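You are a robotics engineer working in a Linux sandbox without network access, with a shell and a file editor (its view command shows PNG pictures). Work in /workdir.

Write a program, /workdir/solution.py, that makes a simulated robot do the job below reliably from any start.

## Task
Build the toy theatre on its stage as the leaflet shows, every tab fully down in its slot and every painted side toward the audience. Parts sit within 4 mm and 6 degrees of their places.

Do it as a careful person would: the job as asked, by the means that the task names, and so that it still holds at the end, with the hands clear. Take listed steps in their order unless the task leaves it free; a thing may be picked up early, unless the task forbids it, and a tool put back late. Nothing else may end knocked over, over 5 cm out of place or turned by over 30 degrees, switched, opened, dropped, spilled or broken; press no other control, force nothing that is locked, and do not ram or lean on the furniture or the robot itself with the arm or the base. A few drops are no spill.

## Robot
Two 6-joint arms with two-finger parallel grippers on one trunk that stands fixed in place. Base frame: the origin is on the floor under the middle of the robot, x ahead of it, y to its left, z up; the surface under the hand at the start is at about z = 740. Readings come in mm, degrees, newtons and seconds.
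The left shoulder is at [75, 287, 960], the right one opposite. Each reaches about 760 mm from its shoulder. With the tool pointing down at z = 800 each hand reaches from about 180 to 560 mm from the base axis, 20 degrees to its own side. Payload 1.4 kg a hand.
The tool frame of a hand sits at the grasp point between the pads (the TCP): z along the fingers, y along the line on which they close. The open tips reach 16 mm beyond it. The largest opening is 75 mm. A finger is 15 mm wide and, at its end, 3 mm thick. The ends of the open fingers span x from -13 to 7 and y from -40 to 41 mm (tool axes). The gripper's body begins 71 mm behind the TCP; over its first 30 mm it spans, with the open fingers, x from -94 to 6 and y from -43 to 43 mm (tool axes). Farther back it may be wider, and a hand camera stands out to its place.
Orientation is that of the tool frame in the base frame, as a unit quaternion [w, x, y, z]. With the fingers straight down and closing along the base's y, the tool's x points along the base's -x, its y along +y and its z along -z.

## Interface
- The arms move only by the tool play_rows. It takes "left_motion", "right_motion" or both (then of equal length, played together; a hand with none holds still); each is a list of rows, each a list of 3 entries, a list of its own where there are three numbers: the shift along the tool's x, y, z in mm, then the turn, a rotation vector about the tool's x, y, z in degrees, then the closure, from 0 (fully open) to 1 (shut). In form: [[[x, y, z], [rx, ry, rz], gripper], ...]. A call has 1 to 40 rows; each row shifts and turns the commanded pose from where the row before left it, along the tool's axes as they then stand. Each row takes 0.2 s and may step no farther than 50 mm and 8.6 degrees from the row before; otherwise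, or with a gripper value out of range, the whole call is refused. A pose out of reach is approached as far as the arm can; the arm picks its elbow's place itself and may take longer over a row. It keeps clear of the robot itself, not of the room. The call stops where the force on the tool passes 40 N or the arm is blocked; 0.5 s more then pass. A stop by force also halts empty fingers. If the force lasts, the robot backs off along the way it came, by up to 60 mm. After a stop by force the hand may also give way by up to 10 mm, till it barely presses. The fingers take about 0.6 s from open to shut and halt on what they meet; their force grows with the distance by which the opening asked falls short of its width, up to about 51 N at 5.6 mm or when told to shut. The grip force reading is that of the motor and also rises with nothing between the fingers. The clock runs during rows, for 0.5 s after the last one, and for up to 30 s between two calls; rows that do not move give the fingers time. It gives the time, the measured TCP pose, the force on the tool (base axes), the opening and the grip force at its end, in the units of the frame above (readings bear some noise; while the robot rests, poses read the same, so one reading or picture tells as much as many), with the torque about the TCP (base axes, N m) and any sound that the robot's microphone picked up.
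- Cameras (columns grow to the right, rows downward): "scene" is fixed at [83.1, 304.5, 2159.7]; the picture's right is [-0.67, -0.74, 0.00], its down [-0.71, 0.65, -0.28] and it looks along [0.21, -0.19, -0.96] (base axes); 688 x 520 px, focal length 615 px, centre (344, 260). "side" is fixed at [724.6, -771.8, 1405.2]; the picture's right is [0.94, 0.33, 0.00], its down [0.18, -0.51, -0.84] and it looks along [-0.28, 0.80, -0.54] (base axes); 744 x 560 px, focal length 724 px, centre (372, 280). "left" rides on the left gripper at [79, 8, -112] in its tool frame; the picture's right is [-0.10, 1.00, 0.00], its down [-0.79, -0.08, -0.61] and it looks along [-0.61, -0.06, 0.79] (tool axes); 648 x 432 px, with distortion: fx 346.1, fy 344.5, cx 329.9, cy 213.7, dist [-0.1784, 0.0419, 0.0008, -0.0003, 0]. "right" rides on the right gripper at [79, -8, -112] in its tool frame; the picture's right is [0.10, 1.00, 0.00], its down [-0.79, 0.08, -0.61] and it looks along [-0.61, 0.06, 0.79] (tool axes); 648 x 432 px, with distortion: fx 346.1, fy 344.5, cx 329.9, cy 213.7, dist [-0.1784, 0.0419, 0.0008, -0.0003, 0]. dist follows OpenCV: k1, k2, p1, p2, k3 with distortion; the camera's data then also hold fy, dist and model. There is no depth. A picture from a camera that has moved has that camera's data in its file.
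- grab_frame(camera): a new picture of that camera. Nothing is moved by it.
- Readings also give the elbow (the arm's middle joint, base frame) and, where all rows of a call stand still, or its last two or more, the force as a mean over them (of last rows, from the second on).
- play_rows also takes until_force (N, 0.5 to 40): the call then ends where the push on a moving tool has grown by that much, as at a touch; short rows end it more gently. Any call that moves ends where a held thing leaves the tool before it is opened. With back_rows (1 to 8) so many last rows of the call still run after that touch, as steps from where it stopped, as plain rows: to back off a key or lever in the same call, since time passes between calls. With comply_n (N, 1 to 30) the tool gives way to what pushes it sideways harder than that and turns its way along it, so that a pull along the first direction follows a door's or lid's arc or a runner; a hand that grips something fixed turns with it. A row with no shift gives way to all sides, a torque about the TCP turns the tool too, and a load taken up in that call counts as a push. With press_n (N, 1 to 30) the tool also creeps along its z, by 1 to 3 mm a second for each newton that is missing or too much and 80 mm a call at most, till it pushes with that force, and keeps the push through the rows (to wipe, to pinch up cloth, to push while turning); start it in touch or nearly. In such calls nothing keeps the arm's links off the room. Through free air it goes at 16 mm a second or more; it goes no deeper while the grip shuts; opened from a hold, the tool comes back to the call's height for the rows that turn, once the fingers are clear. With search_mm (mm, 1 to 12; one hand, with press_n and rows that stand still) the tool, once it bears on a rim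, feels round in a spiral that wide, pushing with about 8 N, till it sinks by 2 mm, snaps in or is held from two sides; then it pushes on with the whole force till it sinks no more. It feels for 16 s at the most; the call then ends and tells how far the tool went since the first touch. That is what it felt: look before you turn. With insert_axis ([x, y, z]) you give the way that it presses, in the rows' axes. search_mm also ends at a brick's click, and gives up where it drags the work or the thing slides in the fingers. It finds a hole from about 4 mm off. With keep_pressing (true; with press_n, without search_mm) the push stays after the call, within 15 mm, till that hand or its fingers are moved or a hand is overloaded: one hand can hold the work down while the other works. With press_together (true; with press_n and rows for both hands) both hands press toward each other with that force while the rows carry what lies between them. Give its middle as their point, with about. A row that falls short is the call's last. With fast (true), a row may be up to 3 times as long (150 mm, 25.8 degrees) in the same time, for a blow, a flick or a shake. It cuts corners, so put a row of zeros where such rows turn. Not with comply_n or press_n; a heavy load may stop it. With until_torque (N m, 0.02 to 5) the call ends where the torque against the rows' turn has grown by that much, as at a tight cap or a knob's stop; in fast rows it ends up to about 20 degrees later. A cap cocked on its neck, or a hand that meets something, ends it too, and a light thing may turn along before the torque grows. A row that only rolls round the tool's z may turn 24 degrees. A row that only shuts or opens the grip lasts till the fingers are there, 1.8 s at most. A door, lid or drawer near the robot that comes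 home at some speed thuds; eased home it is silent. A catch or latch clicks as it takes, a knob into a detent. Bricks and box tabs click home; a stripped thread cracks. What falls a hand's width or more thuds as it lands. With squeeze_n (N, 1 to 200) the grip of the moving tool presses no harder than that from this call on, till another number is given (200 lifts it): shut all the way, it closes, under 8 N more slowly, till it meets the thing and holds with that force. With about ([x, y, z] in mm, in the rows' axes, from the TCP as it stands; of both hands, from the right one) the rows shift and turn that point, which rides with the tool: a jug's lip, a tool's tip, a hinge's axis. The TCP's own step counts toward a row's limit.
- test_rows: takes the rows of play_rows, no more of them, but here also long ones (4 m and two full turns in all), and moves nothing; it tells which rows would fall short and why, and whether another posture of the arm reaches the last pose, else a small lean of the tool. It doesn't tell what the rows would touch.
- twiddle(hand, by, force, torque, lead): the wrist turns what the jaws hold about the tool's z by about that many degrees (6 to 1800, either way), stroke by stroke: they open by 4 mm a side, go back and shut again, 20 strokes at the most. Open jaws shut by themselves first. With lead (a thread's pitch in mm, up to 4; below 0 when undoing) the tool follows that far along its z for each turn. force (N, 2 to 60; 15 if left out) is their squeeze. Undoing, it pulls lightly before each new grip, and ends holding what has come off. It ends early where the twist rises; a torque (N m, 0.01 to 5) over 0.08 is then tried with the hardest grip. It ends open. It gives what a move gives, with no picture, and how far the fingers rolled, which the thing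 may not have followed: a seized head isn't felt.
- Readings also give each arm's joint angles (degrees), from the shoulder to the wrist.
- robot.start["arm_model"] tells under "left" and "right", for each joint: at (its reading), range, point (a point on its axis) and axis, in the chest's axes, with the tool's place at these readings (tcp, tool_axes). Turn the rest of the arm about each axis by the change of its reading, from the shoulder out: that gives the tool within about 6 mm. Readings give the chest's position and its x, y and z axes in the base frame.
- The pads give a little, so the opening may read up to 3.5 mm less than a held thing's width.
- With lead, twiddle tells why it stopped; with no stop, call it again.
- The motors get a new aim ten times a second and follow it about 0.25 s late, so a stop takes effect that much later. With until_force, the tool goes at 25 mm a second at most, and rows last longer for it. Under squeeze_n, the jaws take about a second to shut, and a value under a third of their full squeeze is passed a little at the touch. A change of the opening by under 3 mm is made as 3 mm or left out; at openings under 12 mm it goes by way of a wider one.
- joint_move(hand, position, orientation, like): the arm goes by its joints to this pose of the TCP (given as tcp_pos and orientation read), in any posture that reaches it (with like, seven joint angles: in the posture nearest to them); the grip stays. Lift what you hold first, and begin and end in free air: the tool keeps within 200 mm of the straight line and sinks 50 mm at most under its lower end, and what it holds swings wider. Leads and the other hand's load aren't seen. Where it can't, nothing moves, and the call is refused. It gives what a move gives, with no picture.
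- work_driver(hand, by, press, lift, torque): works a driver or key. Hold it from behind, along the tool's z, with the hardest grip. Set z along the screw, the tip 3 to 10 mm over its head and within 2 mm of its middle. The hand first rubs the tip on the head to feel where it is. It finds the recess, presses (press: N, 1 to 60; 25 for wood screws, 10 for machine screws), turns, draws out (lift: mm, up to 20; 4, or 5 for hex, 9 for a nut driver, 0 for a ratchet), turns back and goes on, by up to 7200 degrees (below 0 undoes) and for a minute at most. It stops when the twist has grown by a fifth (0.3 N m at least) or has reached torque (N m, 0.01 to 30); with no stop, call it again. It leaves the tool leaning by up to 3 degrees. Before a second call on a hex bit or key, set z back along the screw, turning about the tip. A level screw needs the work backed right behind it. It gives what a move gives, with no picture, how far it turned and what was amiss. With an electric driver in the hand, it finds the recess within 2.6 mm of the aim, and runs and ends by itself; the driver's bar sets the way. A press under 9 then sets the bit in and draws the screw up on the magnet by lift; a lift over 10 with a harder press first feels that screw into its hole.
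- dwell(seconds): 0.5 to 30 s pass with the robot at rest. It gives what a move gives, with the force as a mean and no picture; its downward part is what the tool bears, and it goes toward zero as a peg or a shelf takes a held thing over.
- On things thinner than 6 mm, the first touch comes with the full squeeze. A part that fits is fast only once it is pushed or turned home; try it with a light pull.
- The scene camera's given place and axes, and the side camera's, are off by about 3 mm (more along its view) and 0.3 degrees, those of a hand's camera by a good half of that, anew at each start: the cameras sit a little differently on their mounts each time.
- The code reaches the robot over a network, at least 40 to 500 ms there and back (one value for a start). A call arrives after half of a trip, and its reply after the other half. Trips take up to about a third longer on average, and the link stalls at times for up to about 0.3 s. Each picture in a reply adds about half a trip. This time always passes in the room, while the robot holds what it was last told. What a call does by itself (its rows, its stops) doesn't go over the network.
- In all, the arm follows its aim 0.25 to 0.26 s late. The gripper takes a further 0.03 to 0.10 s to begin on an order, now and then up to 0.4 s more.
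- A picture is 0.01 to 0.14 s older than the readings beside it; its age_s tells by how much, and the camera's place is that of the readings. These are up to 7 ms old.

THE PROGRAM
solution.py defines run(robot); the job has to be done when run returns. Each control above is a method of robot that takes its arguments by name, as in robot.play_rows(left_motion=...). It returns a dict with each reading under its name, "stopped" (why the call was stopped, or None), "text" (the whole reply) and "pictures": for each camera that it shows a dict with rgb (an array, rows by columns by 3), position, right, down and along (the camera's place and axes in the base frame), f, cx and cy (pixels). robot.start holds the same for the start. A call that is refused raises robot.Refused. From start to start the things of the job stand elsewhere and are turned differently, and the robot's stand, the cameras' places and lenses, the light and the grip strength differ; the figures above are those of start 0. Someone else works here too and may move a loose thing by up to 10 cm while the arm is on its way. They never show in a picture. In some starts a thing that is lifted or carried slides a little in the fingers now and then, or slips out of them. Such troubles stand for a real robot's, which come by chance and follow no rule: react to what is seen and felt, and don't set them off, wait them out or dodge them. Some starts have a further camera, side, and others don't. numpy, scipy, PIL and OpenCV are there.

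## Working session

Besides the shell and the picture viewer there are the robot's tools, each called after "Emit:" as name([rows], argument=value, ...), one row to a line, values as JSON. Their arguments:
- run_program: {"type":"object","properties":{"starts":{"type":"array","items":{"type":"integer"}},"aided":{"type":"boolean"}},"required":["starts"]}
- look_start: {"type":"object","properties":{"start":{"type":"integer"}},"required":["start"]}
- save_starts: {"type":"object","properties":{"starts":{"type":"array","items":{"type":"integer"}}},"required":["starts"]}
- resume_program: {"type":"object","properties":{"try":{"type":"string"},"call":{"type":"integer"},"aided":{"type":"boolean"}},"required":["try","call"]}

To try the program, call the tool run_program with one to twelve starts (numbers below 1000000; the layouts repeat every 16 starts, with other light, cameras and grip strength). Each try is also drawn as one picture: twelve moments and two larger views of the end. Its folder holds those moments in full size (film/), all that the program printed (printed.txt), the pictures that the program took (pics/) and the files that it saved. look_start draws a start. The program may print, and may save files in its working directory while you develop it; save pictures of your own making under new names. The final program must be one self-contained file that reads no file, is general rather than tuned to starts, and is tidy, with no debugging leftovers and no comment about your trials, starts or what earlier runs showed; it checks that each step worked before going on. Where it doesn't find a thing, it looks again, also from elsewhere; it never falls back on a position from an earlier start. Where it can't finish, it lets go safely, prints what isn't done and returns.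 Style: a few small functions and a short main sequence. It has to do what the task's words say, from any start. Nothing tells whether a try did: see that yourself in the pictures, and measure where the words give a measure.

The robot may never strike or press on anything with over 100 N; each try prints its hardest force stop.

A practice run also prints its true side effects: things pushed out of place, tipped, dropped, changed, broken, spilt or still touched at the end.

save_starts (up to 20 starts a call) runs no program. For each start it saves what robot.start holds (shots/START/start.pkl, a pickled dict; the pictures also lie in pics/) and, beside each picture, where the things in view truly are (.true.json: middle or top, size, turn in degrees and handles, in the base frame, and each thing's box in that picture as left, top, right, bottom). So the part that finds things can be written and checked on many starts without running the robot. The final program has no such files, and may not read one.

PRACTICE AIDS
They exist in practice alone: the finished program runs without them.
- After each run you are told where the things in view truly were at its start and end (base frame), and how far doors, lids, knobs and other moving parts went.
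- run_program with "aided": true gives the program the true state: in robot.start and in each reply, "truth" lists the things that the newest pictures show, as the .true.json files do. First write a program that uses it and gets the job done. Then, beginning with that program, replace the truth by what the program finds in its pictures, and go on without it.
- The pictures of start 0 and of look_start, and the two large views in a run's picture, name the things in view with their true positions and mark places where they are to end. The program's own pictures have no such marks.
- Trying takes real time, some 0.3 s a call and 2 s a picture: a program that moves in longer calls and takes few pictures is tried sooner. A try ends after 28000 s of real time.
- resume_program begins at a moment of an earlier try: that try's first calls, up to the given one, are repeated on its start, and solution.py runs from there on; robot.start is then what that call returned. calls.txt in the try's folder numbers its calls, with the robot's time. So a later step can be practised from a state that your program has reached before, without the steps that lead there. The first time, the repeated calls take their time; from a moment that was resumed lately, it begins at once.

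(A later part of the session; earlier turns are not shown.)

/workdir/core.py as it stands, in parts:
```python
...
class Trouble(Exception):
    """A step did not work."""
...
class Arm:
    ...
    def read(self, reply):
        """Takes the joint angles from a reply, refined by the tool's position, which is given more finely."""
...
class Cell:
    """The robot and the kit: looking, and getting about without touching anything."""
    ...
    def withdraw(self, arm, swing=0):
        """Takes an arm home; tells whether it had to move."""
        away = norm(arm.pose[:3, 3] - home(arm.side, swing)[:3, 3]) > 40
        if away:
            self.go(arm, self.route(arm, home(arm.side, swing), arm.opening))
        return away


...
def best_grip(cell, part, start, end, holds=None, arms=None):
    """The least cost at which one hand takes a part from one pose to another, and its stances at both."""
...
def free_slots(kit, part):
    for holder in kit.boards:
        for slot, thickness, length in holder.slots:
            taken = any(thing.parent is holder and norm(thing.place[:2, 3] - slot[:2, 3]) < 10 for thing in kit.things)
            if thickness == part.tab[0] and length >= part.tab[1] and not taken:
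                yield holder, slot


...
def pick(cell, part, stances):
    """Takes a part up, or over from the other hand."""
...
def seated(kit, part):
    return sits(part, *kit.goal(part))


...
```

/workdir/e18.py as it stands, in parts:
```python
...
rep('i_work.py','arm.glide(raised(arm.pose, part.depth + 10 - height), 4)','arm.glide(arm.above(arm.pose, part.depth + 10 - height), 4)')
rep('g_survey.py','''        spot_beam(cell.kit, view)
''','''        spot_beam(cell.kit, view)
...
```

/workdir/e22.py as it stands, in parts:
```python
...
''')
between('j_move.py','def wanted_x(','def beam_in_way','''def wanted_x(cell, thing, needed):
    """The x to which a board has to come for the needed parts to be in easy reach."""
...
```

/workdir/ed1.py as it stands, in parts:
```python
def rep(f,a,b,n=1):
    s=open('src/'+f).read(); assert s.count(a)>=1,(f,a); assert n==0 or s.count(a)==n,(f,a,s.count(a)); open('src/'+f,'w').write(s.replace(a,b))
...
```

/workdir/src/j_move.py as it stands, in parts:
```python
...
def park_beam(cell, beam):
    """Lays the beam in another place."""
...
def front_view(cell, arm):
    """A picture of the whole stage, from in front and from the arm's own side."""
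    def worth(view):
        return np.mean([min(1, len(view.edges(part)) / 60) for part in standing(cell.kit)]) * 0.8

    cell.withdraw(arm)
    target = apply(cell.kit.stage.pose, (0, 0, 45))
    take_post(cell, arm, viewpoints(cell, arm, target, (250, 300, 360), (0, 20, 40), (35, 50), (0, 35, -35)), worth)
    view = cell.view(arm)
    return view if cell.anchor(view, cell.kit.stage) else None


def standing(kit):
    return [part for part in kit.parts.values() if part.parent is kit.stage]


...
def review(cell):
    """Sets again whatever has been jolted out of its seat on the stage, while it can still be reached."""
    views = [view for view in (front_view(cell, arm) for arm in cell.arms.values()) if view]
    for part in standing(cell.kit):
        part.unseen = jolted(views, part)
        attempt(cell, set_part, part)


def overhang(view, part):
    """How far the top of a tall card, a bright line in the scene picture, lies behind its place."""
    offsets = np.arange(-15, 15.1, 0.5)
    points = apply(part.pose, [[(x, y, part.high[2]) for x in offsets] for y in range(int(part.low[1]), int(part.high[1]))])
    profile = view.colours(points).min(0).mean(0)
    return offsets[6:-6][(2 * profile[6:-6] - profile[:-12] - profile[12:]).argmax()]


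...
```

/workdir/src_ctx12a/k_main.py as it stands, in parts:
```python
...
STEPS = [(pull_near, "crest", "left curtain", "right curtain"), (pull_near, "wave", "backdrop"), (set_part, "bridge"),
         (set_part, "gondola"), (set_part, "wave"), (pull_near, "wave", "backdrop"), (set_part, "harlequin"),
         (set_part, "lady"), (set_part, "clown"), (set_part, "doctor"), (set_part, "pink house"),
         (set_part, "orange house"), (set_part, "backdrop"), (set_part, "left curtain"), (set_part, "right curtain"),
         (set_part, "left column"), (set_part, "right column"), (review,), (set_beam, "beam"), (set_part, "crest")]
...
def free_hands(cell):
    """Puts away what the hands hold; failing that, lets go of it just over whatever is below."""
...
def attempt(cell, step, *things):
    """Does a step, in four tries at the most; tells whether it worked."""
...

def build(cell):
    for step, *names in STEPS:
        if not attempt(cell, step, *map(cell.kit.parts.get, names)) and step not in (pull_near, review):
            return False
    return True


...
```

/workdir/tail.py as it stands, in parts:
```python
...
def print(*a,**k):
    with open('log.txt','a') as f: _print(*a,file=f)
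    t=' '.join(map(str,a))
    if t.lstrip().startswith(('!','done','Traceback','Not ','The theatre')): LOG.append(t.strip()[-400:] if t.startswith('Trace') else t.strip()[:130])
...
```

```bash
cd /workdir && python3 - <<'EOF'
from ed1 import *
rep('g_survey.py','''            cell.withdraw(arm)
    view = cell.view()
''','''            cell.withdraw(arm, 40)
    view = cell.view()
''')
rep('j_move.py','''    return [part for part in kit.parts.values() if part.parent is kit.stage]
''','''    return [part for part in kit.parts.values() if part.parent is kit.stage and part is not kit.beam]
''')
rep('j_move.py','''    """Sets again whatever has been jolted out of its seat on the stage, while it can still be reached."""''',
'''    """Sets again whatever has been jolted out of its seat on the stage, if it can be reached."""''')
rep('j_move.py','''def overhang(view, part):''','''def open_up(cell, crest, beam):
    """Takes the crest and the beam off again, so that a hand gets at what stands behind them."""
    if crest.parent is beam:
        moves = [(*best_grip(cell, crest, crest.pose, holder.pose @ slot), (holder, slot))
                 for holder, slot in free_slots(cell.kit, crest)]
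        cost, stances, crest.seat = min(moves, key=lambda move: move[0])
        if cost == np.inf:
            raise Trouble("no grip reaches it")
        pick(cell, crest, stances)
    free_hands(cell)
    if beam.parent is cell.kit.stage:
        park_beam(cell, beam)


def overhang(view, part):''')
s=open('src/k_main.py').read()
i=s.index('def build(cell):')
s=s[:i]+'''def build(cell, steps):
    for step, *names in steps:
        if not attempt(cell, step, *map(cell.kit.parts.get, names)) and step not in (pull_near, review):
            return False
    return True


def finish(cell):
    """Looks the whole theatre over for the last time, and tells whether it is as it should be."""
    def all_seated():
        return all(seated(cell.kit, part) for part in cell.kit.parts.values() if part.name not in ("beam", "crest"))

    attempt(cell, review)
    whole = all_seated() or build(cell, [(open_up, "crest", "beam"), *STEPS[-3:]]) and all_seated()
    return whole and attempt(cell, straighten, cell.kit.parts["backdrop"])


def run(robot):
    cell = Cell(robot)
    built = attempt(cell, survey) and build(cell, STEPS)
    attempt(cell, free_hands)
    for thing in sorted(cell.pulled, key=cell.kit.boards.index):
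        attempt(cell, push_back, thing)
    built = built and finish(cell)
    attempt(cell, free_hands)
    attempt(cell, overview)
    undone = [name for name, part in cell.kit.parts.items() if not seated(cell.kit, part)]
    print("The theatre is built." if built else "Not in place: " + ", ".join(undone or ["backdrop"]))
'''
open('src/k_main.py','w').write(s)
EOF
./build.sh; cat tail1.py tail2.py tail3.py tail4.py | head -60; ls runs/037_start135/st_*|tail -12; grep -n "== review" -A40 runs/037_start135/log.txt | cut -c1-150
```

```text
def main(robot):
    cell=resumed(robot); kit=cell.kit
    for b in kit.boards:
        if b.first[0,3]-b.place[0,3]>20: cell.pulled[b]=b.first
    del STEPS[:17]
    globals()['Cell']=lambda r:cell; globals()['survey']=lambda c:None
    _run(cell.robot)
def main(robot):
    cell=resumed(robot); kit=cell.kit; part=kit.parts['clown']
    views=[front_view(cell,arm) for arm in cell.arms.values()]
    look_again(cell,kit.parts['bridge'])
    look_again(cell,part); cost,part.seat,stances=next_move(cell,part); arm=stances[0].arm; other=cell.arms[-arm.side]
    pick(cell,part,stances)
    print('cmd-reading',twist(inv(arm.reading)@arm.command),'off',arm.offsets,cell.robot.last['right_wrist_force'])
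    path=cell.route(arm,raised(kit.stage.pose@part.goal[1],34)@inv(part.place),2.2); print(arm.q)
    for q in path: print(q,apply(inv(kit.stage.pose),links(q,-1)[-1][:3,3]),int(cell.clearance(arm,q,2.2)))
    cell.go(arm,path); print(cell.robot.last['text'][:300])
    cell.locate(cell.view(arm),kit.stage)
def run(robot):
    global VERB
    cell=resumed(robot); VERB=0; part=cell.kit.parts['lady']
    try:
        (holder, slot), (_, arm, G, (taking, leaving)) = next_place(cell, part)
        pick(cell, arm, part, G, taking.opening)
        tool=lambda h,dx=0,dy=0: raised(holder.pose @ slot@pose((dx,dy,0)), h) @ inv(part.place)
        cell.travel(arm, tool(TAB + 22)); take_post(cell, cell.arms[-arm.side], part, holder)
        arm.settle(tool(TAB + 12)); watch(cell, arm, part, holder)
        arm.settle(tool(TAB + 12)); arm.settle(tool(TAB + 8)); watch(cell, arm, part, holder)
        def show(): return '%s F%.0f'%(twist(inv(holder.pose@slot)@part.pose@pose((0,0,-TAB)))[:3]+[0,0,TAB],cell.robot.last['right_wrist_force'][2])
        for h0,dx,dy in ((30,0,0),(16,0,0),(16,0,0),(16,1,0),(16,-1,0),(16,0,1),(16,0,-1),(16,1.8,0),(16,-1.8,0),(16,0,1.8),(16,0,-1.8),(16,0,0)):
            arm.settle(tool(h0,dx,dy)); arm.settle(tool(h0,dx,dy)); out=[show()]
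            for k in range(4): arm.sink(4); out.append(show())
            print(h0,dx,dy,' '.join(out))
            arm.glide(tool(22),4)
        watch(cell, arm, part, holder)
    except Exception: traceback.print_exc(file=__import__('sys').stdout)
wrap('overhang',after=lambda r,p: print('      over %.1f'%r))
def main(robot):
    cell=resumed(robot); kit=cell.kit; part=kit.parts['backdrop']
    def truth(tag):
        cell.view(); print('TRUTH',tag,stamp(),[(v['centre'],v['tilt']) for v in cell.robot.last['truth'] if 'backdrop' in v['name']])
    def knock(aside):
        part.put(*part.goal); st=best_grip(cell,part,part.pose,part.pose)[1][0]; arm=st.arm
        approach(cell,part,st); arm.settle(part.pose@pose((aside,0,0))@st.grip); arm.grip(4.5); leave(st)
    for a in (0,-7,7,-7,7,-7):
        if a: knock(a)
        truth('before'); attempt(cell,straighten,part); truth('after')
runs/037_start135/st_520_left_column.pkl
runs/037_start135/st_551_right_column.pkl
runs/037_start135/st_576_review.pkl
runs/037_start135/st_585_clown.pkl
runs/037_start135/st_606_setbeam.pkl
runs/037_start135/st_621_beam.pkl
runs/037_start135/st_655_crest.pkl
runs/037_start135/st_681_push_left_rack.pkl
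runs/037_start135/st_681_push_stage.pkl
runs/037_start135/st_729_push_right_rack.pkl
runs/037_start135/st_750_straighten.pkl
runs/037_start135/st_756_end.pkl
455:== review t1780 c576 p143 r2036
456-       post 0.75
457-       loc v144 stage n150 0.87 at[-29.7  -3.7  -0.8  -0.2   0.2   1.4]
458-       post 0.76
459-       loc v145 stage n136 0.81 at[-30.5   1.6   0.1   0.2   0.1   1.7]
460-     fit v145 bridge n123 0.74 mv[-0.6  0.3  2.6  0.5 -0.4 -1.1]
461-     fit v145 wave n70 0.69 mv[ 0.4  0.1 -0.6 -0.3 -2.8 -0.5]
462-     fit v145 gondola n198 0.89 mv[-0.6 -0.5  0.2 -0.3  1.1 -0.2]
463-     fit v145 harlequi n183 0.74 mv[ 0.1  0.1 -0.3  0.5 -0.3 -0.1]
464-     fit v145 lady n167 0.83 mv[-0.4  0.4  0.7 -4.2  0.3 -0.3]
465-     fit v145 clown n186 0.81 mv[  0.1   2.7   5.2 -12.2  -1.   -0.3]
466-== clown t1844 c585 p145 r2119
467-   !look again clown t1844 c585 p145 r2119
468-       post 0.60
469-       loc v146 stage n127 0.84 at[-29.7  -3.5   0.1  -0.3  -0.1   1.5]
470-     fit v146 clown n65 0.73 mv[  0.5   2.7   4.8 -12.3   0.1   0.2]
471-   !press clown t1880 c589 p146 r2141
472-       loc v147 stage n111 0.90 at[-31.4  -0.5   0.1  -0.2   0.1   1.6]
473-       grip 0 2.4
474-       post 0.46
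475-       tab 0.64 h 5.4 [-0.5 -0.2 -6.7 -0.4  0.5  0.6]
476-       grip 29.0 29.4
477-       loc v148 stage n139 0.93 at[-30.6  -1.    0.4  -0.4   0.1   1.6]
478-       loc v149 stage n197 0.92 at[-29.9   0.2   3.    0.4  -0.1   1.5]
479-     fit v149 clown n90 0.79 mv[ 0.3  0.   0.   1.2 -0.4  0.9]
480-   released clown True [ 0.3  0.   0.   1.2 -0.4  0.9]
481-     fit v145 doctor n155 0.77 mv[ 0.   0.4  0.3  0.1 -1.  -0.5]
482-     fit v145 orange h n125 0.87 mv[-0.4  0.4  0.9  0.4 -1.9 -0.2]
483-     fit v145 pink hou n102 0.89 mv[-0.2  0.4 -0.8  0.1 -0.4 -0.1]
484-     fit v145 backdrop n68 0.92 mv[-0.1  0.6  0.4  0.8 -0.1  0.1]
485-     fit v145 left cur n252 0.80 mv[-0.3  0.6  0.3 -0.  -0.2 -0.6]
486-     fit v145 right cu n210 0.74 mv[-0.2  0.5 -0.7  0.6 -0.1  0.1]
487-     fit v145 left col n293 0.74 mv[ 0.2  0.7  0.4  0.1 -0.2 -0.5]
488-     fit v145 right co n208 0.82 mv[-0.6  0.8  0.4  0.3 -0.2  0.2]
489-       loc v150 stage n245 0.89 at[-29.7  -1.    0.1  -0.   -0.    1.6]
490-       loc v150 left rack n224 0.98 at[-83.4  -0.3   0.1  -0.   -0.   -0.3]
491-       loc v150 right rack n297 0.89 at[-26.8   0.1   0.5  -0.1  -0.    0.5]
492-       spot [ -48.1 -238.7    7.5  124.2    6.5 -124.2]
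493-       post 1.00
494-     fit v151 beam n273 0.77 mv[-0.6 11.4 12.3 -0.1 -0.9 -0.3]
495-     fit v151 beam n147 0.73 mv[ -2.6 -14.5  12.2  -0.2  -0.2  -0. ]
```

```bash
cd /workdir; ls; ls src; wc -l src/*.py core.py solution.py; cat src/k_main.py; cat tail0.py; cat mk.py; cat build.sh
```

```text
S.pkl
b2_0.pkl
b2_1.pkl
b3_0.pkl
b3_1.pkl
b4_0.pkl
b4_1.pkl
bench
bench0.py
bench1.py
bench2.py
bench3.py
bench4.py
build.sh
cal13.pkl
cam13.pkl
core.py
crop186.py
dbg.py
dbgtail.py
e1.py
e10.py
e11.py
e12.py
e13.py
e14.py
e15.py
e16.py
e17.py
e18.py
e19.py
e2.py
e20.py
e21.py
e22.py
e3.py
e9.py
ed1.py
ends039.py
faces.pkl
faces2.pkl
facing.py
fake.py
geo.py
kin.py
layouts.txt
ld.py
lib0.py
lib1.py
mc.py
mc2.py
mc_a.txt
mc_b.txt
mc_old_a.txt
mc_old_b.txt
mk.py
mont039.py
pics
rect.pkl
runs
sh.py
shots
solution.py
src
src_ctx10a
src_ctx11a
src_ctx12a
src_ctx3
src_ctx5a
src_ctx6a
src_ctx7a
src_ctx8a
src_ctx8b
src_ctx9a
src_ctx9b
start0
stats.py
t1.py
t10.py
t100.py
t101.py
t102.py
t103.py
t104.py
t105.py
t106.py
t107.py
t108.py
t109.py
t11.py
t12.py
t13.py
t14.py
t15.py
t16.py
t17.py
t18.py
t19.py
t2.py
t20.py
t21.py
t22.py
t23.py
t24.py
t25.py
t26.py
t27.py
t28.py
t28b.py
t29.py
t3.py
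t30.py
t31.py
t4.py
t40.py
t41.py
t42.py
t43.py
t5.py
t50.py
t51.py
t52.py
t53.py
t54.py
t55.py
t56.py
t57.py
t58.py
t59.py
t6.py
t60.py
t61.py
t62.py
t63.py
t64.py
t65.py
t66.py
t67.py
t68.py
t69.py
t7.py
t70.py
t71.py
t72.py
t73.py
t74.py
t75.py
t76.py
t77.py
t78.py
t79.py
t8.py
t80.py
t81.py
t82.py
t83.py
t84.py
t85.py
t86.py
t87.py
t88.py
t89.py
t9.py
t90.py
t91.py
t92.py
t93.py
t94.py
t95.py
t96.py
t97.py
t98.py
t99.py
tail.py
tail0.py
tail1.py
tail2.py
tail3.py
tail4.py
tidy_039.py
track.py
unused.py
v
views13.pkl
vis.py
zoom.py
zoom2.py
a_geo.py
b_world.py
c_vision.py
d_kin.py
e_arm.py
f_cell.py
g_survey.py
h_plan.py
i_work.py
j_move.py
k_main.py
    70 src/a_geo.py
   229 src/b_world.py
   203 src/c_vision.py
    86 src/d_kin.py
   143 src/e_arm.py
   163 src/f_cell.py
   182 src/g_survey.py
   153 src/h_plan.py
   218 src/i_work.py
   286 src/j_move.py
   101 src/k_main.py
  1834 core.py
  1809 solution.py
  5477 total
# ---------------------------------------------------------------- the job

STEPS = [(pull_near, "crest", "left curtain", "right curtain"), (pull_near, "wave", "backdrop"), (set_part, "bridge"),
         (set_part, "gondola"), (set_part, "wave"), (pull_near, "wave", "backdrop"), (set_part, "harlequin"),
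         (set_part, "lady"), (set_part, "clown"), (set_part, "doctor"), (set_part, "pink house"),
         (set_part, "orange house"), (set_part, "backdrop"), (set_part, "left curtain"), (set_part, "right curtain"),
         (set_part, "left column"), (set_part, "right column"), (review,), (set_beam, "beam"), (set_part, "crest")]


def put_away(cell, arm, part):
    """Sets a held part into a free slot, or the beam on a rack."""
    if part is cell.kit.beam:
        for _, spot in resting_places(cell, part):
            if fits(cell, part, spot):
                return lay_down(cell, arm, part, spot)
    else:
        part.seat = first_fit(cell, part, free_slots(cell.kit, part))
        insert(cell, arm, part, *part.seat)
        release(cell, arm, part, *part.seat)


def free_hands(cell):
    """Puts away what the hands hold; failing that, lets go of it just over whatever is below."""
    for arm in cell.arms.values():
        if cell.held(arm):
            with contextlib.suppress(Trouble):
                put_away(cell, arm, cell.held(arm))
        part = cell.held(arm)
        if part:
            way = (arm.solve(raised(arm.pose, -depth)) for depth in range(0, 300, 4))
            arm.follow(list(itertools.takewhile(lambda q: q is not None and cell.clearance(arm, q, arm.opening) > 2, way)))
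            part.put(None, part.pose)
            arm.grip(part.thickness + 12)


def note_loss(kit, part):
    """A part that has left the fingers is sought in the nearest slot, the beam also wherever it may lie."""
    def distance(seat):
        return norm((seat[0].pose @ seat[1] - part.pose)[:3, 3])

    seat = min([kit.goal(part), *free_slots(kit, part)], key=distance)
    if part is kit.beam and distance(seat) > 30:
        kit.lay_beam(kit.lying(kit.stage.place @ pose((BEAM_X, 0, 0))))
    else:
        part.put(*seat)
        part.unseen = True


def recover(cell):
    """Feels what the hands still hold, takes the free ones away and finds the kit again."""
    for arm in cell.arms.values():
        part = cell.held(arm)
        if part:
            arm.grip(0)
            if not gripped(arm, part):
                note_loss(cell.kit, part)
    with contextlib.suppress(Trouble):
        overview(cell)


def attempt(cell, step, *things):
    """Does a step, in four tries at the most; tells whether it worked."""
    for again in range(4):
        try:
            if again:
                recover(cell)
            step(cell, *things)
            return True
        except (Trouble, ValueError, cell.robot.Refused) as trouble:
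            print(f"{step.__name__} {things[0].name if things else ''}: {trouble}")
    return False


def build(cell, steps):
    for step, *names in steps:
        if not attempt(cell, step, *map(cell.kit.parts.get, names)) and step not in (pull_near, review):
            return False
    return True


def finish(cell):
    """Looks the whole theatre over for the last time, and tells whether it is as it should be."""
    def all_seated():
        return all(seated(cell.kit, part) for part in cell.kit.parts.values() if part.name not in ("beam", "crest"))

    attempt(cell, review)
    whole = all_seated() or build(cell, [(open_up, "crest", "beam"), *STEPS[-3:]]) and all_seated()
    return whole and attempt(cell, straighten, cell.kit.parts["backdrop"])


def run(robot):
    cell = Cell(robot)
    built = attempt(cell, survey) and build(cell, STEPS)
    attempt(cell, free_hands)
    for thing in sorted(cell.pulled, key=cell.kit.boards.index):
        attempt(cell, push_back, thing)
    built = built and finish(cell)
    attempt(cell, free_hands)
    attempt(cell, overview)
    undone = [name for name, part in cell.kit.parts.items() if not seated(cell.kit, part)]
    print("The theatre is built." if built else "Not in place: " + ", ".join(undone or ["backdrop"]))
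"""mk.py tail [state.pkl]: builds solution.py, with a saved state embedded for resume_program"""
import sys,base64,subprocess
s=open('dbgtail.py').read()
if len(sys.argv)>2:
    s+='STATE=%r\n'%base64.b64encode(open(sys.argv[2],'rb').read()).decode()
    s+='''def resumed(robot):
    st=pickle.loads(base64.b64decode(STATE)); r=Counter(robot,st['call']); r.start=dict(robot.start); r.start.update(START)
    r.start['pictures']={k:dict(v,rgb=np.zeros((432,648,3),'u1')) for k,v in START['pictures'].items()}
    cell=Cell(r); restore(cell,st); D['cell']=cell; return cell
'''
    import pickle,json,glob,os,numpy as np
    d=os.path.dirname(sys.argv[2]); st=pickle.load(open('shots/%d/start.pkl'%(int(d.split('start')[1])%16),'rb'))
    keep={k:v for k,v in st.items() if k.startswith(('left_','right_','arm_model'))}
    keep['pictures']={n:{k:v for k,v in st['pictures'][n].items() if k!='rgb'} for n in ('left','right')}
    s+='START=pickle.loads(base64.b64decode(%r))\n'%base64.b64encode(pickle.dumps(keep)).decode()
open('tail.py','w').write(s+open(sys.argv[1]).read()); subprocess.run(['./build.sh','tail.py'])
#!/bin/sh
# usage: build.sh tail.py
cat src/[a-y]_*.py > core.py
[ -n "$1" ] && cat core.py "$1" > solution.py
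exit 0
```

```bash
cd /workdir; cat src/f_cell.py src/g_survey.py src/h_plan.py
```

```text
# ---------------------------------------------------------------- both arms among the things

BOARD_SPREAD, FLAT_SPREAD = (5, 5, 5, 1, 1, 1.5), (8, 8, 0.5, 0.1, 0.1, 3)
BOARD_SEARCHES = [pose_grid((6, 6, 5, 0, 0, 0), (1, 1, 1, 1, 1, 1)), pose_grid((16, 16, 4, 0, 0, 3), (2, 2, 4, 1, 1, 1)),
                  pose_grid((50, 50, 0, 0, 0, 8), (2, 2, 1, 1, 1, 2))]
MOVED_SEARCHES = BOARD_SEARCHES + [pose_grid((112, 112, 0, 0, 0, 24), (3.5, 3.5, 1, 1, 1, 2))]
OFFER_SEARCHES = BOARD_SEARCHES[:2] + [pose_grid((6, 6, 6, 0, 25, 0), (1.5, 1.5, 1.5, 1, 1, 1))]
LEVERS = (8, 8, 7, 4, 3, 2)   # mm by which a degree of each joint may move the hand
DIRECTIONS = unit(np.array([way for way in itertools.product((-1, 0, 1), repeat=3) if any(way)]))


def stretch(start, end):
    return np.linspace(start, end, int(np.abs(end - start) @ LEVERS / 22) + 2)[1:]


def eye_pose(position, target, roll):
    """A hand camera's pose that shows the target in the part of the picture that the fingers leave free."""
    along = unit(np.subtract(target, position))
    right = unit(np.cross((0, 0, 1), along))
    T = pose(position)
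    T[:3, :3] = np.c_[right, np.cross(along, right), along]
    return T @ turn_z(roll) @ turn_x(-17)


class Cell:
    """The robot and the kit: looking, and getting about without touching anything."""

    def __init__(self, robot):
        self.robot, self.kit, self.scene_error, self.random = robot, Kit(), pose(), np.random.default_rng(0)
        self.arms = {1: Arm(robot, "left", 1), -1: Arm(robot, "right", -1)}
        self.pulled = {}   # where each board stood before it was pulled

    def view(self, arm=None):
        name = arm.name if arm else "scene"
        picture = self.robot.grab_frame(camera=name)["pictures"][name]
        spheres = np.vstack([each.spheres() for each in self.arms.values()])
        camera = arm.pose @ arm.eye if arm else self.scene_error @ camera_pose(picture)
        return View(picture, camera, self.kit.things + STAND, spheres)

    def locate(self, view, thing, spread=BOARD_SPREAD, searches=BOARD_SEARCHES):
        """Finds a board, or the beam, anew near where it was, if the view can show enough of it."""
        if view.edges(thing)[:, 10].sum() > 50:
            thing.place = thing.place if thing.parent else levelled(thing.place, thing.first[2, 3])
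            return find([view], thing, spread, OFFER_SEARCHES if thing.parent else searches, 30, 0.85)

    def anchor(self, view, thing):
        """Corrects the view's own pose by a board, if it can show enough of that."""
        known, fit = thing.place, self.locate(view, thing)
        view.pose, view.spheres = known @ inv(thing.place) @ view.pose, moved(known @ inv(thing.place), view.spheres)
        thing.place = known
        return fit

    def held(self, arm):
        return next((thing for thing in self.kit.things if thing.parent is arm), None)

    def bulk(self, arm, q, opening, load=True):
        """The arm in this posture, with what it holds, as spheres."""
        spheres, part = arm_spheres(q, arm.side, opening), self.held(arm)
        return np.vstack([spheres, dots(part, links(q, arm.side)[-1] @ part.place)]) if part and load else spheres

    def gap(self, spheres, without):
        return min(thing.distance(spheres) for thing in self.kit.things + self.kit.room if thing is not without)

    def apart(self, arm, spheres):
        """How far these spheres of one arm are from the other arm."""
        other = self.arms[-arm.side]
        return between(*[each[(each[:, 3] > 0) | (np.arange(len(each)) % 4 == 0)]
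                         for each in (spheres, self.bulk(other, other.q, other.opening))])

    def clearance(self, arm, q, opening, load=True):
        spheres = self.bulk(arm, q, opening, load)
        return min(40, self.gap(spheres, self.held(arm)), self.apart(arm, spheres) - 15, fold_room(q, arm.side))

    def lift(self, arm, T, opening):
        """Joint angles along the free way straight up from a tool pose."""
        way = []
        for height in range(0, 181, 15):
            q = arm.solve(raised(T, height), 0.5)
            if q is None or height and self.clearance(arm, q, opening, load=False) < 1:
                break
            way.append(q)
        return way

    def escape(self, arm, opening):
        """Joint angles along which a hemmed-in arm gains room step by step, without coming too near a thing."""
        def gap(q):
            return self.gap(self.bulk(arm, q, opening), self.held(arm))

        way, least = [arm.q], min(gap(arm.q), 5)
        for _ in range(12):
            T = links(way[-1], arm.side)[-1]
            steps = [q for q in (arm.solve(pose(7 * each) @ T) for each in DIRECTIONS) if q is not None and gap(q) >= least]
            way.append(max(way[-1:] + steps, key=lambda q: self.clearance(arm, q, opening)))
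        return way

    def waypoints(self, arm, start, end):
        """Some postures above the work, near both ends of a move and between them."""
        poses = [pose(self.random.uniform((-200, -150, 0), (30, 150, 230))) @ links(start + share * (end - start), arm.side)[-1]
                 @ pose(turn=self.random.normal(0, 10, 3)) for share in self.random.choice((0, 0.3, 0.7, 1), 150)]
        return [q for q in map(arm.solve, poses + [home(arm.side)]) if q is not None]

    def route(self, arm, T, opening):
        """A way to a tool pose: straight up or else out of a narrow place, across by the joints, and down; or None."""
        up, down = self.lift(arm, arm.pose, opening) or [arm.q], self.lift(arm, T, opening) or [arm.need(T)]
        return self.connect(arm, up, down, opening) or self.connect(arm, self.escape(arm, opening), down, opening)

    def connect(self, arm, up, down, opening):
        """A short and roomy way that begins along one run of postures and ends back along another; or None."""
        def toll(q, wanted):
            room = self.clearance(arm, q, opening)
            return np.inf if room < 4 else max(0, wanted - room) ** 2

        nodes = np.array(up + self.waypoints(arm, up[0], down[0]) + down[::-1])
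        rails = [(i, i + 1) for i in [*range(len(up) - 1), *range(len(nodes) - len(down), len(nodes) - 1)]]
        tolls, unchecked = np.array([toll(q, 26) for q in nodes]), {leg: () for leg in rails}
        lengths = cdist(nodes * LEVERS, nodes * LEVERS) + 60 + tolls + tolls[:, None]
        for leg in rails:
            lengths[leg] = 15
        for wanted in np.linspace(26, 4, 1500):
            before, corners = dijkstra(lengths, indices=0, return_predecessors=True)[1], [len(nodes) - 1]
            while corners[0] > 0:
                corners.insert(0, before[corners[0]])
            if corners[0] < 0:
                return None
            legs = list(zip(corners, corners[1:]))
            found = ((leg, toll(q, wanted)) for leg in legs
                     for q in unchecked.setdefault(leg, iter(self.random.permutation(stretch(*nodes[list(leg)])))))
            leg, extra = next((each for each in found if each[1]), (None, 0))
            if leg is None:
                return [q for i, j in legs for q in ([nodes[j]] if (i, j) in rails else [nodes[i], *stretch(nodes[i], nodes[j]), nodes[j]])]
            lengths[leg] += extra

    def travel(self, arm, T, opening=None):
        """Takes an arm to a tool pose; an idle other arm makes room where it has to."""
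        other = self.arms[-arm.side]
        arm.asked = arm.asked if opening is None else opening
        width = max(arm.asked, arm.opening)
        if not self.held(other) and self.apart(arm, self.bulk(arm, arm.need(T), width)) < 70:
            self.withdraw(other)
        path = self.route(arm, T, width)
        if path is None and not self.held(other) and self.withdraw(other):
            path = self.route(arm, T, width)
        self.go(arm, path)

    def go(self, arm, path):
        stop = arm.follow(path + path[-1:]) if path else "there is no free way"
        if stop:
            raise Trouble(stop)
        arm.catch_up()

    def withdraw(self, arm, swing=0):
        """Takes an arm home; tells whether it had to move."""
        away = norm(arm.pose[:3, 3] - home(arm.side, swing)[:3, 3]) > 40
        if away:
            self.go(arm, self.route(arm, home(arm.side, swing), arm.opening))
        return away


def home(side, swing=0):
    """Where a hand waits, swung outward about its shoulder by this angle."""
    return pose((60, 300 * side, 0), (0, 0, swing * side)) @ pose((210, 100 * side, 1020), (0, -10, 0)) @ DOWN


# ---------------------------------------------------------------- finding the kit, and the arms' own errors

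# x, y, z of the tool over the stage's middle, and its sideways tilt, pitch and roll
SURVEY = [(-70, 60, 210, 0, -10, 0), (-50, 70, 190, 10, 0, -90), (-20, 20, 150, 40, 0, -90), (-90, 40, 110, 5, 0, -90),
          (-60, -20, 150, 10, 0, 80), (-150, 110, 150, 15, -25, -20), (-110, 280, 200, 0, -5, 0),
          (-60, 330, 190, 0, 0, -90)]


def clear_view(cell):
    """Takes both hands up and out to their sides."""
    for arm in sorted(cell.arms.values(), key=lambda arm: -arm.side * arm.pose[1, 3]):
        goal = home(arm.side)
        up = [q for q in (arm.solve(raised(arm.pose, h)) for h in np.arange(0, 1020 - arm.pose[2, 3], 20)) if q is not None]
        start = up[-1] if up else arm.q
        arm.follow(up + list(np.linspace(start, arm.need(goal), int(np.abs(start - arm.need(goal)).max() / 4) + 2)))
        x, y, z, w = Rotation.from_matrix(goal[:3, :3]).as_quat()
        arm.read(cell.robot.joint_move(hand=arm.name, position=goal[:3, 3].tolist(), orientation=[w, x, y, z]))
        arm.command = goal


def find_stage(cell):
    kit = cell.kit
    for _ in range(3):
        view = cell.view()
        kit.lay_out(pose((450, 0, STAGE_TOP)))
        kit.stage.place = search([view], kit.stage, pose_grid((170, 260, 0, 0, 0, 8), (4, 4, 1, 1, 1, 2)), 1.5)[0]
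        fit = Fit([view], kit.stage, FLAT_SPREAD)
        if fit.share > 0.5:
            return kit.lay_out(levelled(kit.stage.place, STAGE_TOP))
    raise Trouble("the stage is not seen")


def sighting(cell, arm, thing):
    """The arm's joint readings and its camera's pose as seen from a board, or None."""
    view, known = cell.view(arm), thing.place
    pivot = inv(known) @ view.pose
    thing.place = search([view], thing, pivot @ pose_grid((0, 0, 0, 9, 9, 6), (1, 1, 1, 0.5, 0.5, 1.5)) @ inv(pivot), 2)[0]
    Fit([view], thing, (20, 20, 20, 5, 5, 5))
    fit = Fit([view], thing, (20, 20, 20, 5, 5, 5))
    seen, thing.place = known @ inv(thing.place) @ view.pose, known
    return (arm, arm.motors, inv(cell.kit.stage.place) @ seen) if fit.count > 80 and fit.share > 0.7 else None


def survey_pose(cell, arm, x, y, z, tilt, pitch, roll):
    """A tool pose over the arm's own side of the kit, drawn back till it is within reach."""
    T = cell.kit.stage.place @ pose((x, y * arm.side, z)) @ turn_x(-tilt * arm.side) @ turn_y(pitch) @ turn_z(roll * arm.side)
    for back in range(0, 170, 20):
        q = arm.solve(pose((-back, 0, 0)) @ T @ DOWN, 20)
        if q is not None and cell.clearance(arm, q, 20) > 30:
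            return pose((-back, 0, 0)) @ T @ DOWN


def calibrate(cell):
    """Looks at the boards from several postures, and works out the joints' offsets and the cameras' places."""
    kit, sightings = cell.kit, []
    stage, eyes = kit.stage.place, {side: arm.eye for side, arm in cell.arms.items()}

    def stage_at(x):
        return turn_z(x[4]) @ stage @ pose(x[:3], (0, 0, x[3]))

    def errors_of(arm, x):
        own = x[5:17] if arm.side > 0 else x[17:]
        return own[:6], pose(own[6:9], own[9:]) @ eyes[arm.side]

    def misfit(x):
        misses = [x / np.r_[6, 6, 4, 0.5, 2, np.tile([2.5] * 6 + [1.6] * 3 + [0.2] * 3, 2)]]
        for arm, q, seen in sightings:
            offsets, eye = errors_of(arm, x)
            miss = twist(inv(stage_at(x) @ seen) @ links(q + offsets, arm.side)[-1] @ eye) / (1, 1, 1, 0.2, 0.2, 0.2)
            misses.append(miss / (1 + miss @ miss / 30) ** 0.25)
        return np.concatenate(misses)

    for side, arm in cell.arms.items():
        for numbers in SURVEY:
            T = survey_pose(cell, arm, *numbers)
            if T is not None:
                cell.travel(arm, T, 20)
                sightings += filter(None, [sighting(cell, arm, kit.racks[side] if numbers[1] > 200 else kit.stage)])
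                found = least_squares(misfit, np.zeros(29)).x
                for each in cell.arms.values():
                    each.adjust(*errors_of(each, found))
                kit.lay_out(stage_at(found))
        if sum(each is arm for each, _, _ in sightings) < 3:
            raise Trouble("a hand camera does not find the stage")
        cell.withdraw(arm)
    cell.scene_error = kit.stage.place @ inv(stage)


def spot_beam(kit, view):
    """Finds the lying beam in the scene picture as a red bar; what the robot hides of it counts as half red."""
    grid = kit.stage.first @ pose((-120, 0, 5)) @ pose_grid((180, 400, 0, 0, 0, 45), (4, 8, 1, 1, 1, 3))
    probes = [(x, y, -0.5 if x else 1) for x in (-26, 0, 26) for y in range(-120, 121, 20)] + [(0, 146, -1), (0, -146, -1)]
    scores, unseen, robot = 0, 0, view.robot_nearness() > 0
    for x, y, weight in probes:
        points = grid[:, :3, :3] @ (x, y, 0) + grid[:, :3, 3]
        (red, green, blue), hidden = view.colours(points), view.lookup(robot, view.project(apply(inv(view.pose), points)))
        scores += weight * ~hidden * np.clip((red - 2 * green + blue) / (red + green + blue), 0, 0.25)
        unseen += hidden * (weight > 0)
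    best = (scores + 0.125 * unseen).argmax()
    if scores[best] < 0.4:
        raise Trouble("the beam is not seen")
    kit.lay_beam(kit.lying(grid[best]))


def overview(cell):
    """With the hands out of the way, finds again in the scene picture what lies loose."""
    for arm in cell.arms.values():
        if not cell.held(arm):
            cell.withdraw(arm, 40)
    view = cell.view()
    for thing in cell.kit.boards:
        cell.locate(view, thing, FLAT_SPREAD, MOVED_SEARCHES)
    if cell.kit.beam.parent is None:
        spot_beam(cell.kit, view)
    return view


def swags(view, T):
    """How clearly (up to 1) the front of a beam in this pose shows the row of swags on its upper half."""
    bands = []
    for heights in ((13, 15, 17), (3, 4.5, 6)):
        green = np.log(view.colours(apply(T, [[(-11, y, z) for y in range(-120, 120)] for z in heights]))[1])
        ripple = cv2.blur(green, (5, 1)) - cv2.blur(green, (SWAG, 1))
        limit = np.quantile(np.abs(ripple), 0.8)
        bands.append(ripple.clip(-limit, limit))
    upper, lower = [(band[:, SWAG:] * band[:, :-SWAG]).mean() for band in bands]
    return (upper - max(lower, 0)) / (np.square(bands).mean((1, 2)).max() + 1e-9)


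def beam_evidence(view, T):
    """How well a view bears out a pose of the beam: swags on its front, none on its back, a dark slot on top."""
    camera, evidence = apply(inv(T), view.pose[:3, 3]), 0
    if unit(camera - (-11, 0, 12))[0] < -0.25:
        evidence += swags(view, T) - 0.28
    if unit(camera - (11, 0, 12))[0] > 0.25:
        evidence -= max(swags(view, T @ turn_z(180)) - 0.28, 0)
    if unit(camera - (0, 0, 24))[2] > 0.25:
        slot, beside = [view.colours(apply(T, [(0, y + at, 24) for y in range(-10, 11)])) for at in (0, 40)]
        evidence += min(np.log(beside[0].mean() / slot[0].mean()), 0.6) - 0.2
    return evidence


def read_beam(cell, view):
    """Fits the beam to a view as lying on each of its faces, either way round; tells whether one of these is borne out."""
    beam, best, spot = cell.kit.beam, 0.06, cell.kit.beam.place
    found = None
    for attitude in ATTITUDES:
        cell.kit.lay_beam(spot @ beam.middle @ attitude @ inv(beam.middle))
        with contextlib.suppress(Trouble):
            if cell.locate(view, beam) and beam_evidence(view, beam.place) > best:
                best, found = beam_evidence(view, beam.place), levelled(beam.place, beam.first[2, 3])
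    cell.kit.lay_beam(spot if found is None else found)
    return found is not None


def inspect_beam(cell):
    """Looks at the lying beam from near, to tell which of its faces is which."""
    def worth(view):
        way = unit(view.pose[:3, 3] - centre)
        side = np.sign(way[0]) * 11.0
        points = [centre + unit(beam.place[:3, 1]) * y + (side, 0, z) for y in range(-110, 111, 20) for z in (-8, 11)]
        labels = view.lookup(view.render(), view.project(apply(inv(view.pose), points)))
        return np.mean((labels - 1) // 10 == view.things.index(beam)) ** 2 * min(1, 2.5 * norm(np.cross(way, beam.place[:3, 1])[2]))

    beam = cell.kit.beam
    centre, arm = (beam.place @ beam.middle)[:3, 3], cell.arms[1 if beam.place[1, 3] > 0 else -1]
    for azimuths in ((0, 30, -30), (180, 150, 210)):
        posts = viewpoints(cell, arm, centre, (280, 340, 400), azimuths, (55, 68), (0, 90, -90, 45, -45))
        if take_post(cell, arm, posts, worth) > 0.5 and read_beam(cell, cell.view(arm)):
            return
        cell.withdraw(arm)
    raise Trouble("neither the beam's slot nor its pattern is seen")


def survey(cell):
    clear_view(cell)
    find_stage(cell)
    calibrate(cell)
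    overview(cell)
    inspect_beam(cell)


# ---------------------------------------------------------------- choosing grips and viewpoints

PINCH = pose((-1, 0, 5))   # the middle of the pads, in the tool's frame


def outlook(cell, arm, T):
    """How many edge samples of the nearest board the hand's own camera has in its picture."""
    thing = min(cell.kit.boards, key=lambda thing: norm(thing.pose[:3, 3] - T[:3, 3]))
    x, y, z = apply(inv(T @ arm.eye) @ thing.pose, thing.samples[thing.samples[:, 2] > -0.1, :3]).T
    return ((np.abs(x) < z) & (y > -0.62 * z) & (y < 0.2 * z)).sum()


def exits(part, G):
    """Tool poses in the part's frame, nearest first, to which the open hand can slide off it from this grip."""
    fingers, found = hand_spheres(0), []
    for angle in (0, 30, -30, 60, -60):
        way = apply(turn_y(angle), (0, 0, -1))
        away = (G @ pose(way * distance) for distance in range(20, 151, 10))
        found += itertools.islice((E for E in away if part.distance(moved(part.pose @ E, fingers)) > 13), 1)
    return sorted(found, key=lambda E: norm((E - G)[:3, 3]) - 0.5 * (part.pose @ E)[2, 3])


class Stance:
    """How well (cost) a hand fits at a part in some place, how wide it may open there, and where it comes and goes."""

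    def __init__(self, cell, arm, part, place, G):
        def room(q):
            spheres = arm_spheres(q, arm.side, self.opening)
            return min(cell.gap(spheres, part), between(spheres, part.parent.spheres()) - 8 if offered else np.inf)

        self.arm, self.grip, self.cost, T = arm, G, np.inf, place @ G
        offered = isinstance(part.parent, Arm) and np.allclose(place, part.pose)
        postures = [arm.solve(T, 8), arm.solve(raised(T, 15), 5), arm.solve(raised(T, 36), 1)]
        if any(q is None or fold_room(q, arm.side) < 10 for q in postures):
            return
        for extra in (26, 18, 12, 7):
            self.opening = part.thickness + extra
            gap = min(map(room, postures))
            if gap > 1.5 + extra / 10:
                break
        else:
            return
        for self.exit in exits(part, G):
            way = [arm.solve(place @ E, 3) for E in (self.exit, (self.exit + G) / 2)]
            if all(q is not None and room(q) > min(gap, 5) for q in way):
                slack, seen = joints(raised(T, 20), arm.side)[1], outlook(cell, arm, raised(T, 20))
                self.cost = 40 / extra + 8 / min(gap, 8) + 100 / slack + 300 / (seen + 20) + norm((self.exit - G)[:3, 3]) / 50
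                return


def grips(part, holds):
    """Tool poses in the part's frame that take it by its faces at these holds, each with a cost."""
    found = []
    for hold, facing, tilt in itertools.product(holds, (90, -90), range(-80, 81, 10)):
        G = hold @ turn_x(tilt) @ turn_z(facing) @ DOWN @ inv(PINCH)
        if part.distance(moved(part.pose @ G, HAND_BODY)) > 8:
            found.append((G, (tilt / 35) ** 2 + abs(hold[1, 3]) / 25))
    return sorted(found, key=lambda grip: grip[1])


def lean(part):
    """How a hand leans, in the part's frame, to get past the robot's shelf; the closing fingers then tip the part."""
    pinch = pose((part.pose @ part.middle)[:3, 3] + (0, 0, 5))
    angle = 0 if part.parent else np.clip(0.65 * (232 - pinch[0, 3]), 0, 25)
    return inv(part.pose) @ raised(pinch, angle / 3.3) @ turn_y(angle) @ inv(pinch) @ part.pose


def best_grip(cell, part, start, end, holds=None, arms=None):
    """The least cost at which one hand takes a part from one pose to another, and its stances at both."""
    least, best, tip = np.inf, None, lean(part) if np.allclose(start, part.pose) else pose()
    arms = arms or [arm for arm in cell.arms.values() if arm is not part.parent]
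    for (G, cost), arm in itertools.product(grips(part, holds or part.holds), arms):
        if cost < least - 9 and all(arm.solve(T @ G, 8) is not None for T in (start @ tip, end)):
            stances = Stance(cell, arm, part, start, tip @ G), Stance(cell, arm, part, end, G)
            cost += sum(stance.cost for stance in stances) - arm.side * (end @ G)[1, 0]
            if cost < least:
                least, best = cost, stances
    return least, best


def free_slots(kit, part):
    for holder in kit.boards:
        for slot, thickness, length in holder.slots:
            taken = any(thing.parent is holder and norm(thing.place[:2, 3] - slot[:2, 3]) < 10 for thing in kit.things)
            if thickness == part.tab[0] and length >= part.tab[1] and not taken:
                yield holder, slot


def fits(cell, part, place):
    """Whether the hand that holds a part, just as it holds it, has room to set it down at this pose."""
    stance = Stance(cell, part.parent, part, place, inv(part.place))
    if stance.cost < np.inf:
        part.parent.stance = stance
    return stance.cost < np.inf


def next_move(cell, part):
    """Cost, seat and stances for taking a part to its goal, or to a free slot from which another grip can go on."""
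    seat = cell.kit.goal(part)
    goal = seat[0].pose @ seat[1]
    cost, stances = best_grip(cell, part, part.pose, goal)
    best = cost, seat, stances
    for holder, slot in free_slots(cell.kit, part) if cost > 21 else ():
        cost, stances = best_grip(cell, part, part.pose, holder.pose @ slot)
        if cost < best[0] - 9:
            cost += best_grip(cell, part, holder.pose @ slot, goal)[0] + 8 * (holder is not cell.kit.stage)
            best = min(best, (cost, (holder, slot), stances), key=lambda move: move[0])
    return best


def viewpoints(cell, arm, target, distances, azimuths, elevations, rolls):
    """Free tool poses from which an arm's camera looks at a point; azimuths go from the front to the arm's side."""
    for distance, azimuth, elevation in itertools.product(distances, azimuths, elevations):
        turn = turn_z(cell.random.normal(-azimuth * arm.side, 4)) @ turn_y(cell.random.normal(elevation, 2))
        way = apply(turn, (-distance, 0, 0))
        for roll in rolls:
            T = eye_pose(target + way, target, roll * arm.side) @ inv(arm.eye)
            q = arm.solve(T, 10)
            if q is not None and cell.clearance(arm, q, arm.opening) > 25 and cell.apart(arm, cell.bulk(arm, q, arm.opening)) > 70:
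                yield T
                break


def take_post(cell, arm, posts, worth):
    """Takes a hand to the one of these poses whose view is worth most, unless its present view will do; tells the worth."""
    def rating(q):
        view.pose = links(q, arm.side)[-1] @ arm.eye
        view.spheres = np.vstack([arm_spheres(q, arm.side, arm.opening), cell.arms[-arm.side].spheres()])
        return worth(view)

    view = View(cell.robot.start["pictures"][arm.name], pose(), cell.kit.things + STAND, None)
    if rating(arm.q) < 0.8:
        ranked = sorted(posts, key=lambda T: np.abs(arm.need(T) - arm.q).sum() / 3000 - rating(arm.need(T)))
        path = next(filter(None, (cell.route(arm, T, arm.opening) for T in ranked[:6])), None)
        if path:
            cell.go(arm, path)
    return rating(arm.q)


def post_watcher(cell, watcher, part, base):
    """Takes the idle hand to where its camera sees the held part and the board under it."""
    def worth(view):
        own, ground = view.edges(part), view.edges(base)
        upright, low = np.abs(own[:, 5]) > 0.5, own[:, 2] < part.low[2] + 45
        way = apply(inv(part.pose), view.pose[:3, 3])
        seen = min((upright & low).sum() * part.spacing / 48, (~upright).sum() * part.spacing / 60, ground[:, 10].sum() / 120, 1)
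        return seen * min(1, 270 / norm(way)) * min(1, 1.4 * abs(unit(way)[0]))

    target = apply(part.pose, (0, 0, 5 + part.high[2] / 4))
    take_post(cell, watcher, viewpoints(cell, watcher, target, (210, 270, 340, 420), (-40, -15, 10, 30, 50, 65, 85),
                                        (15, 30, 45), (0, 35, -35)), worth)
```

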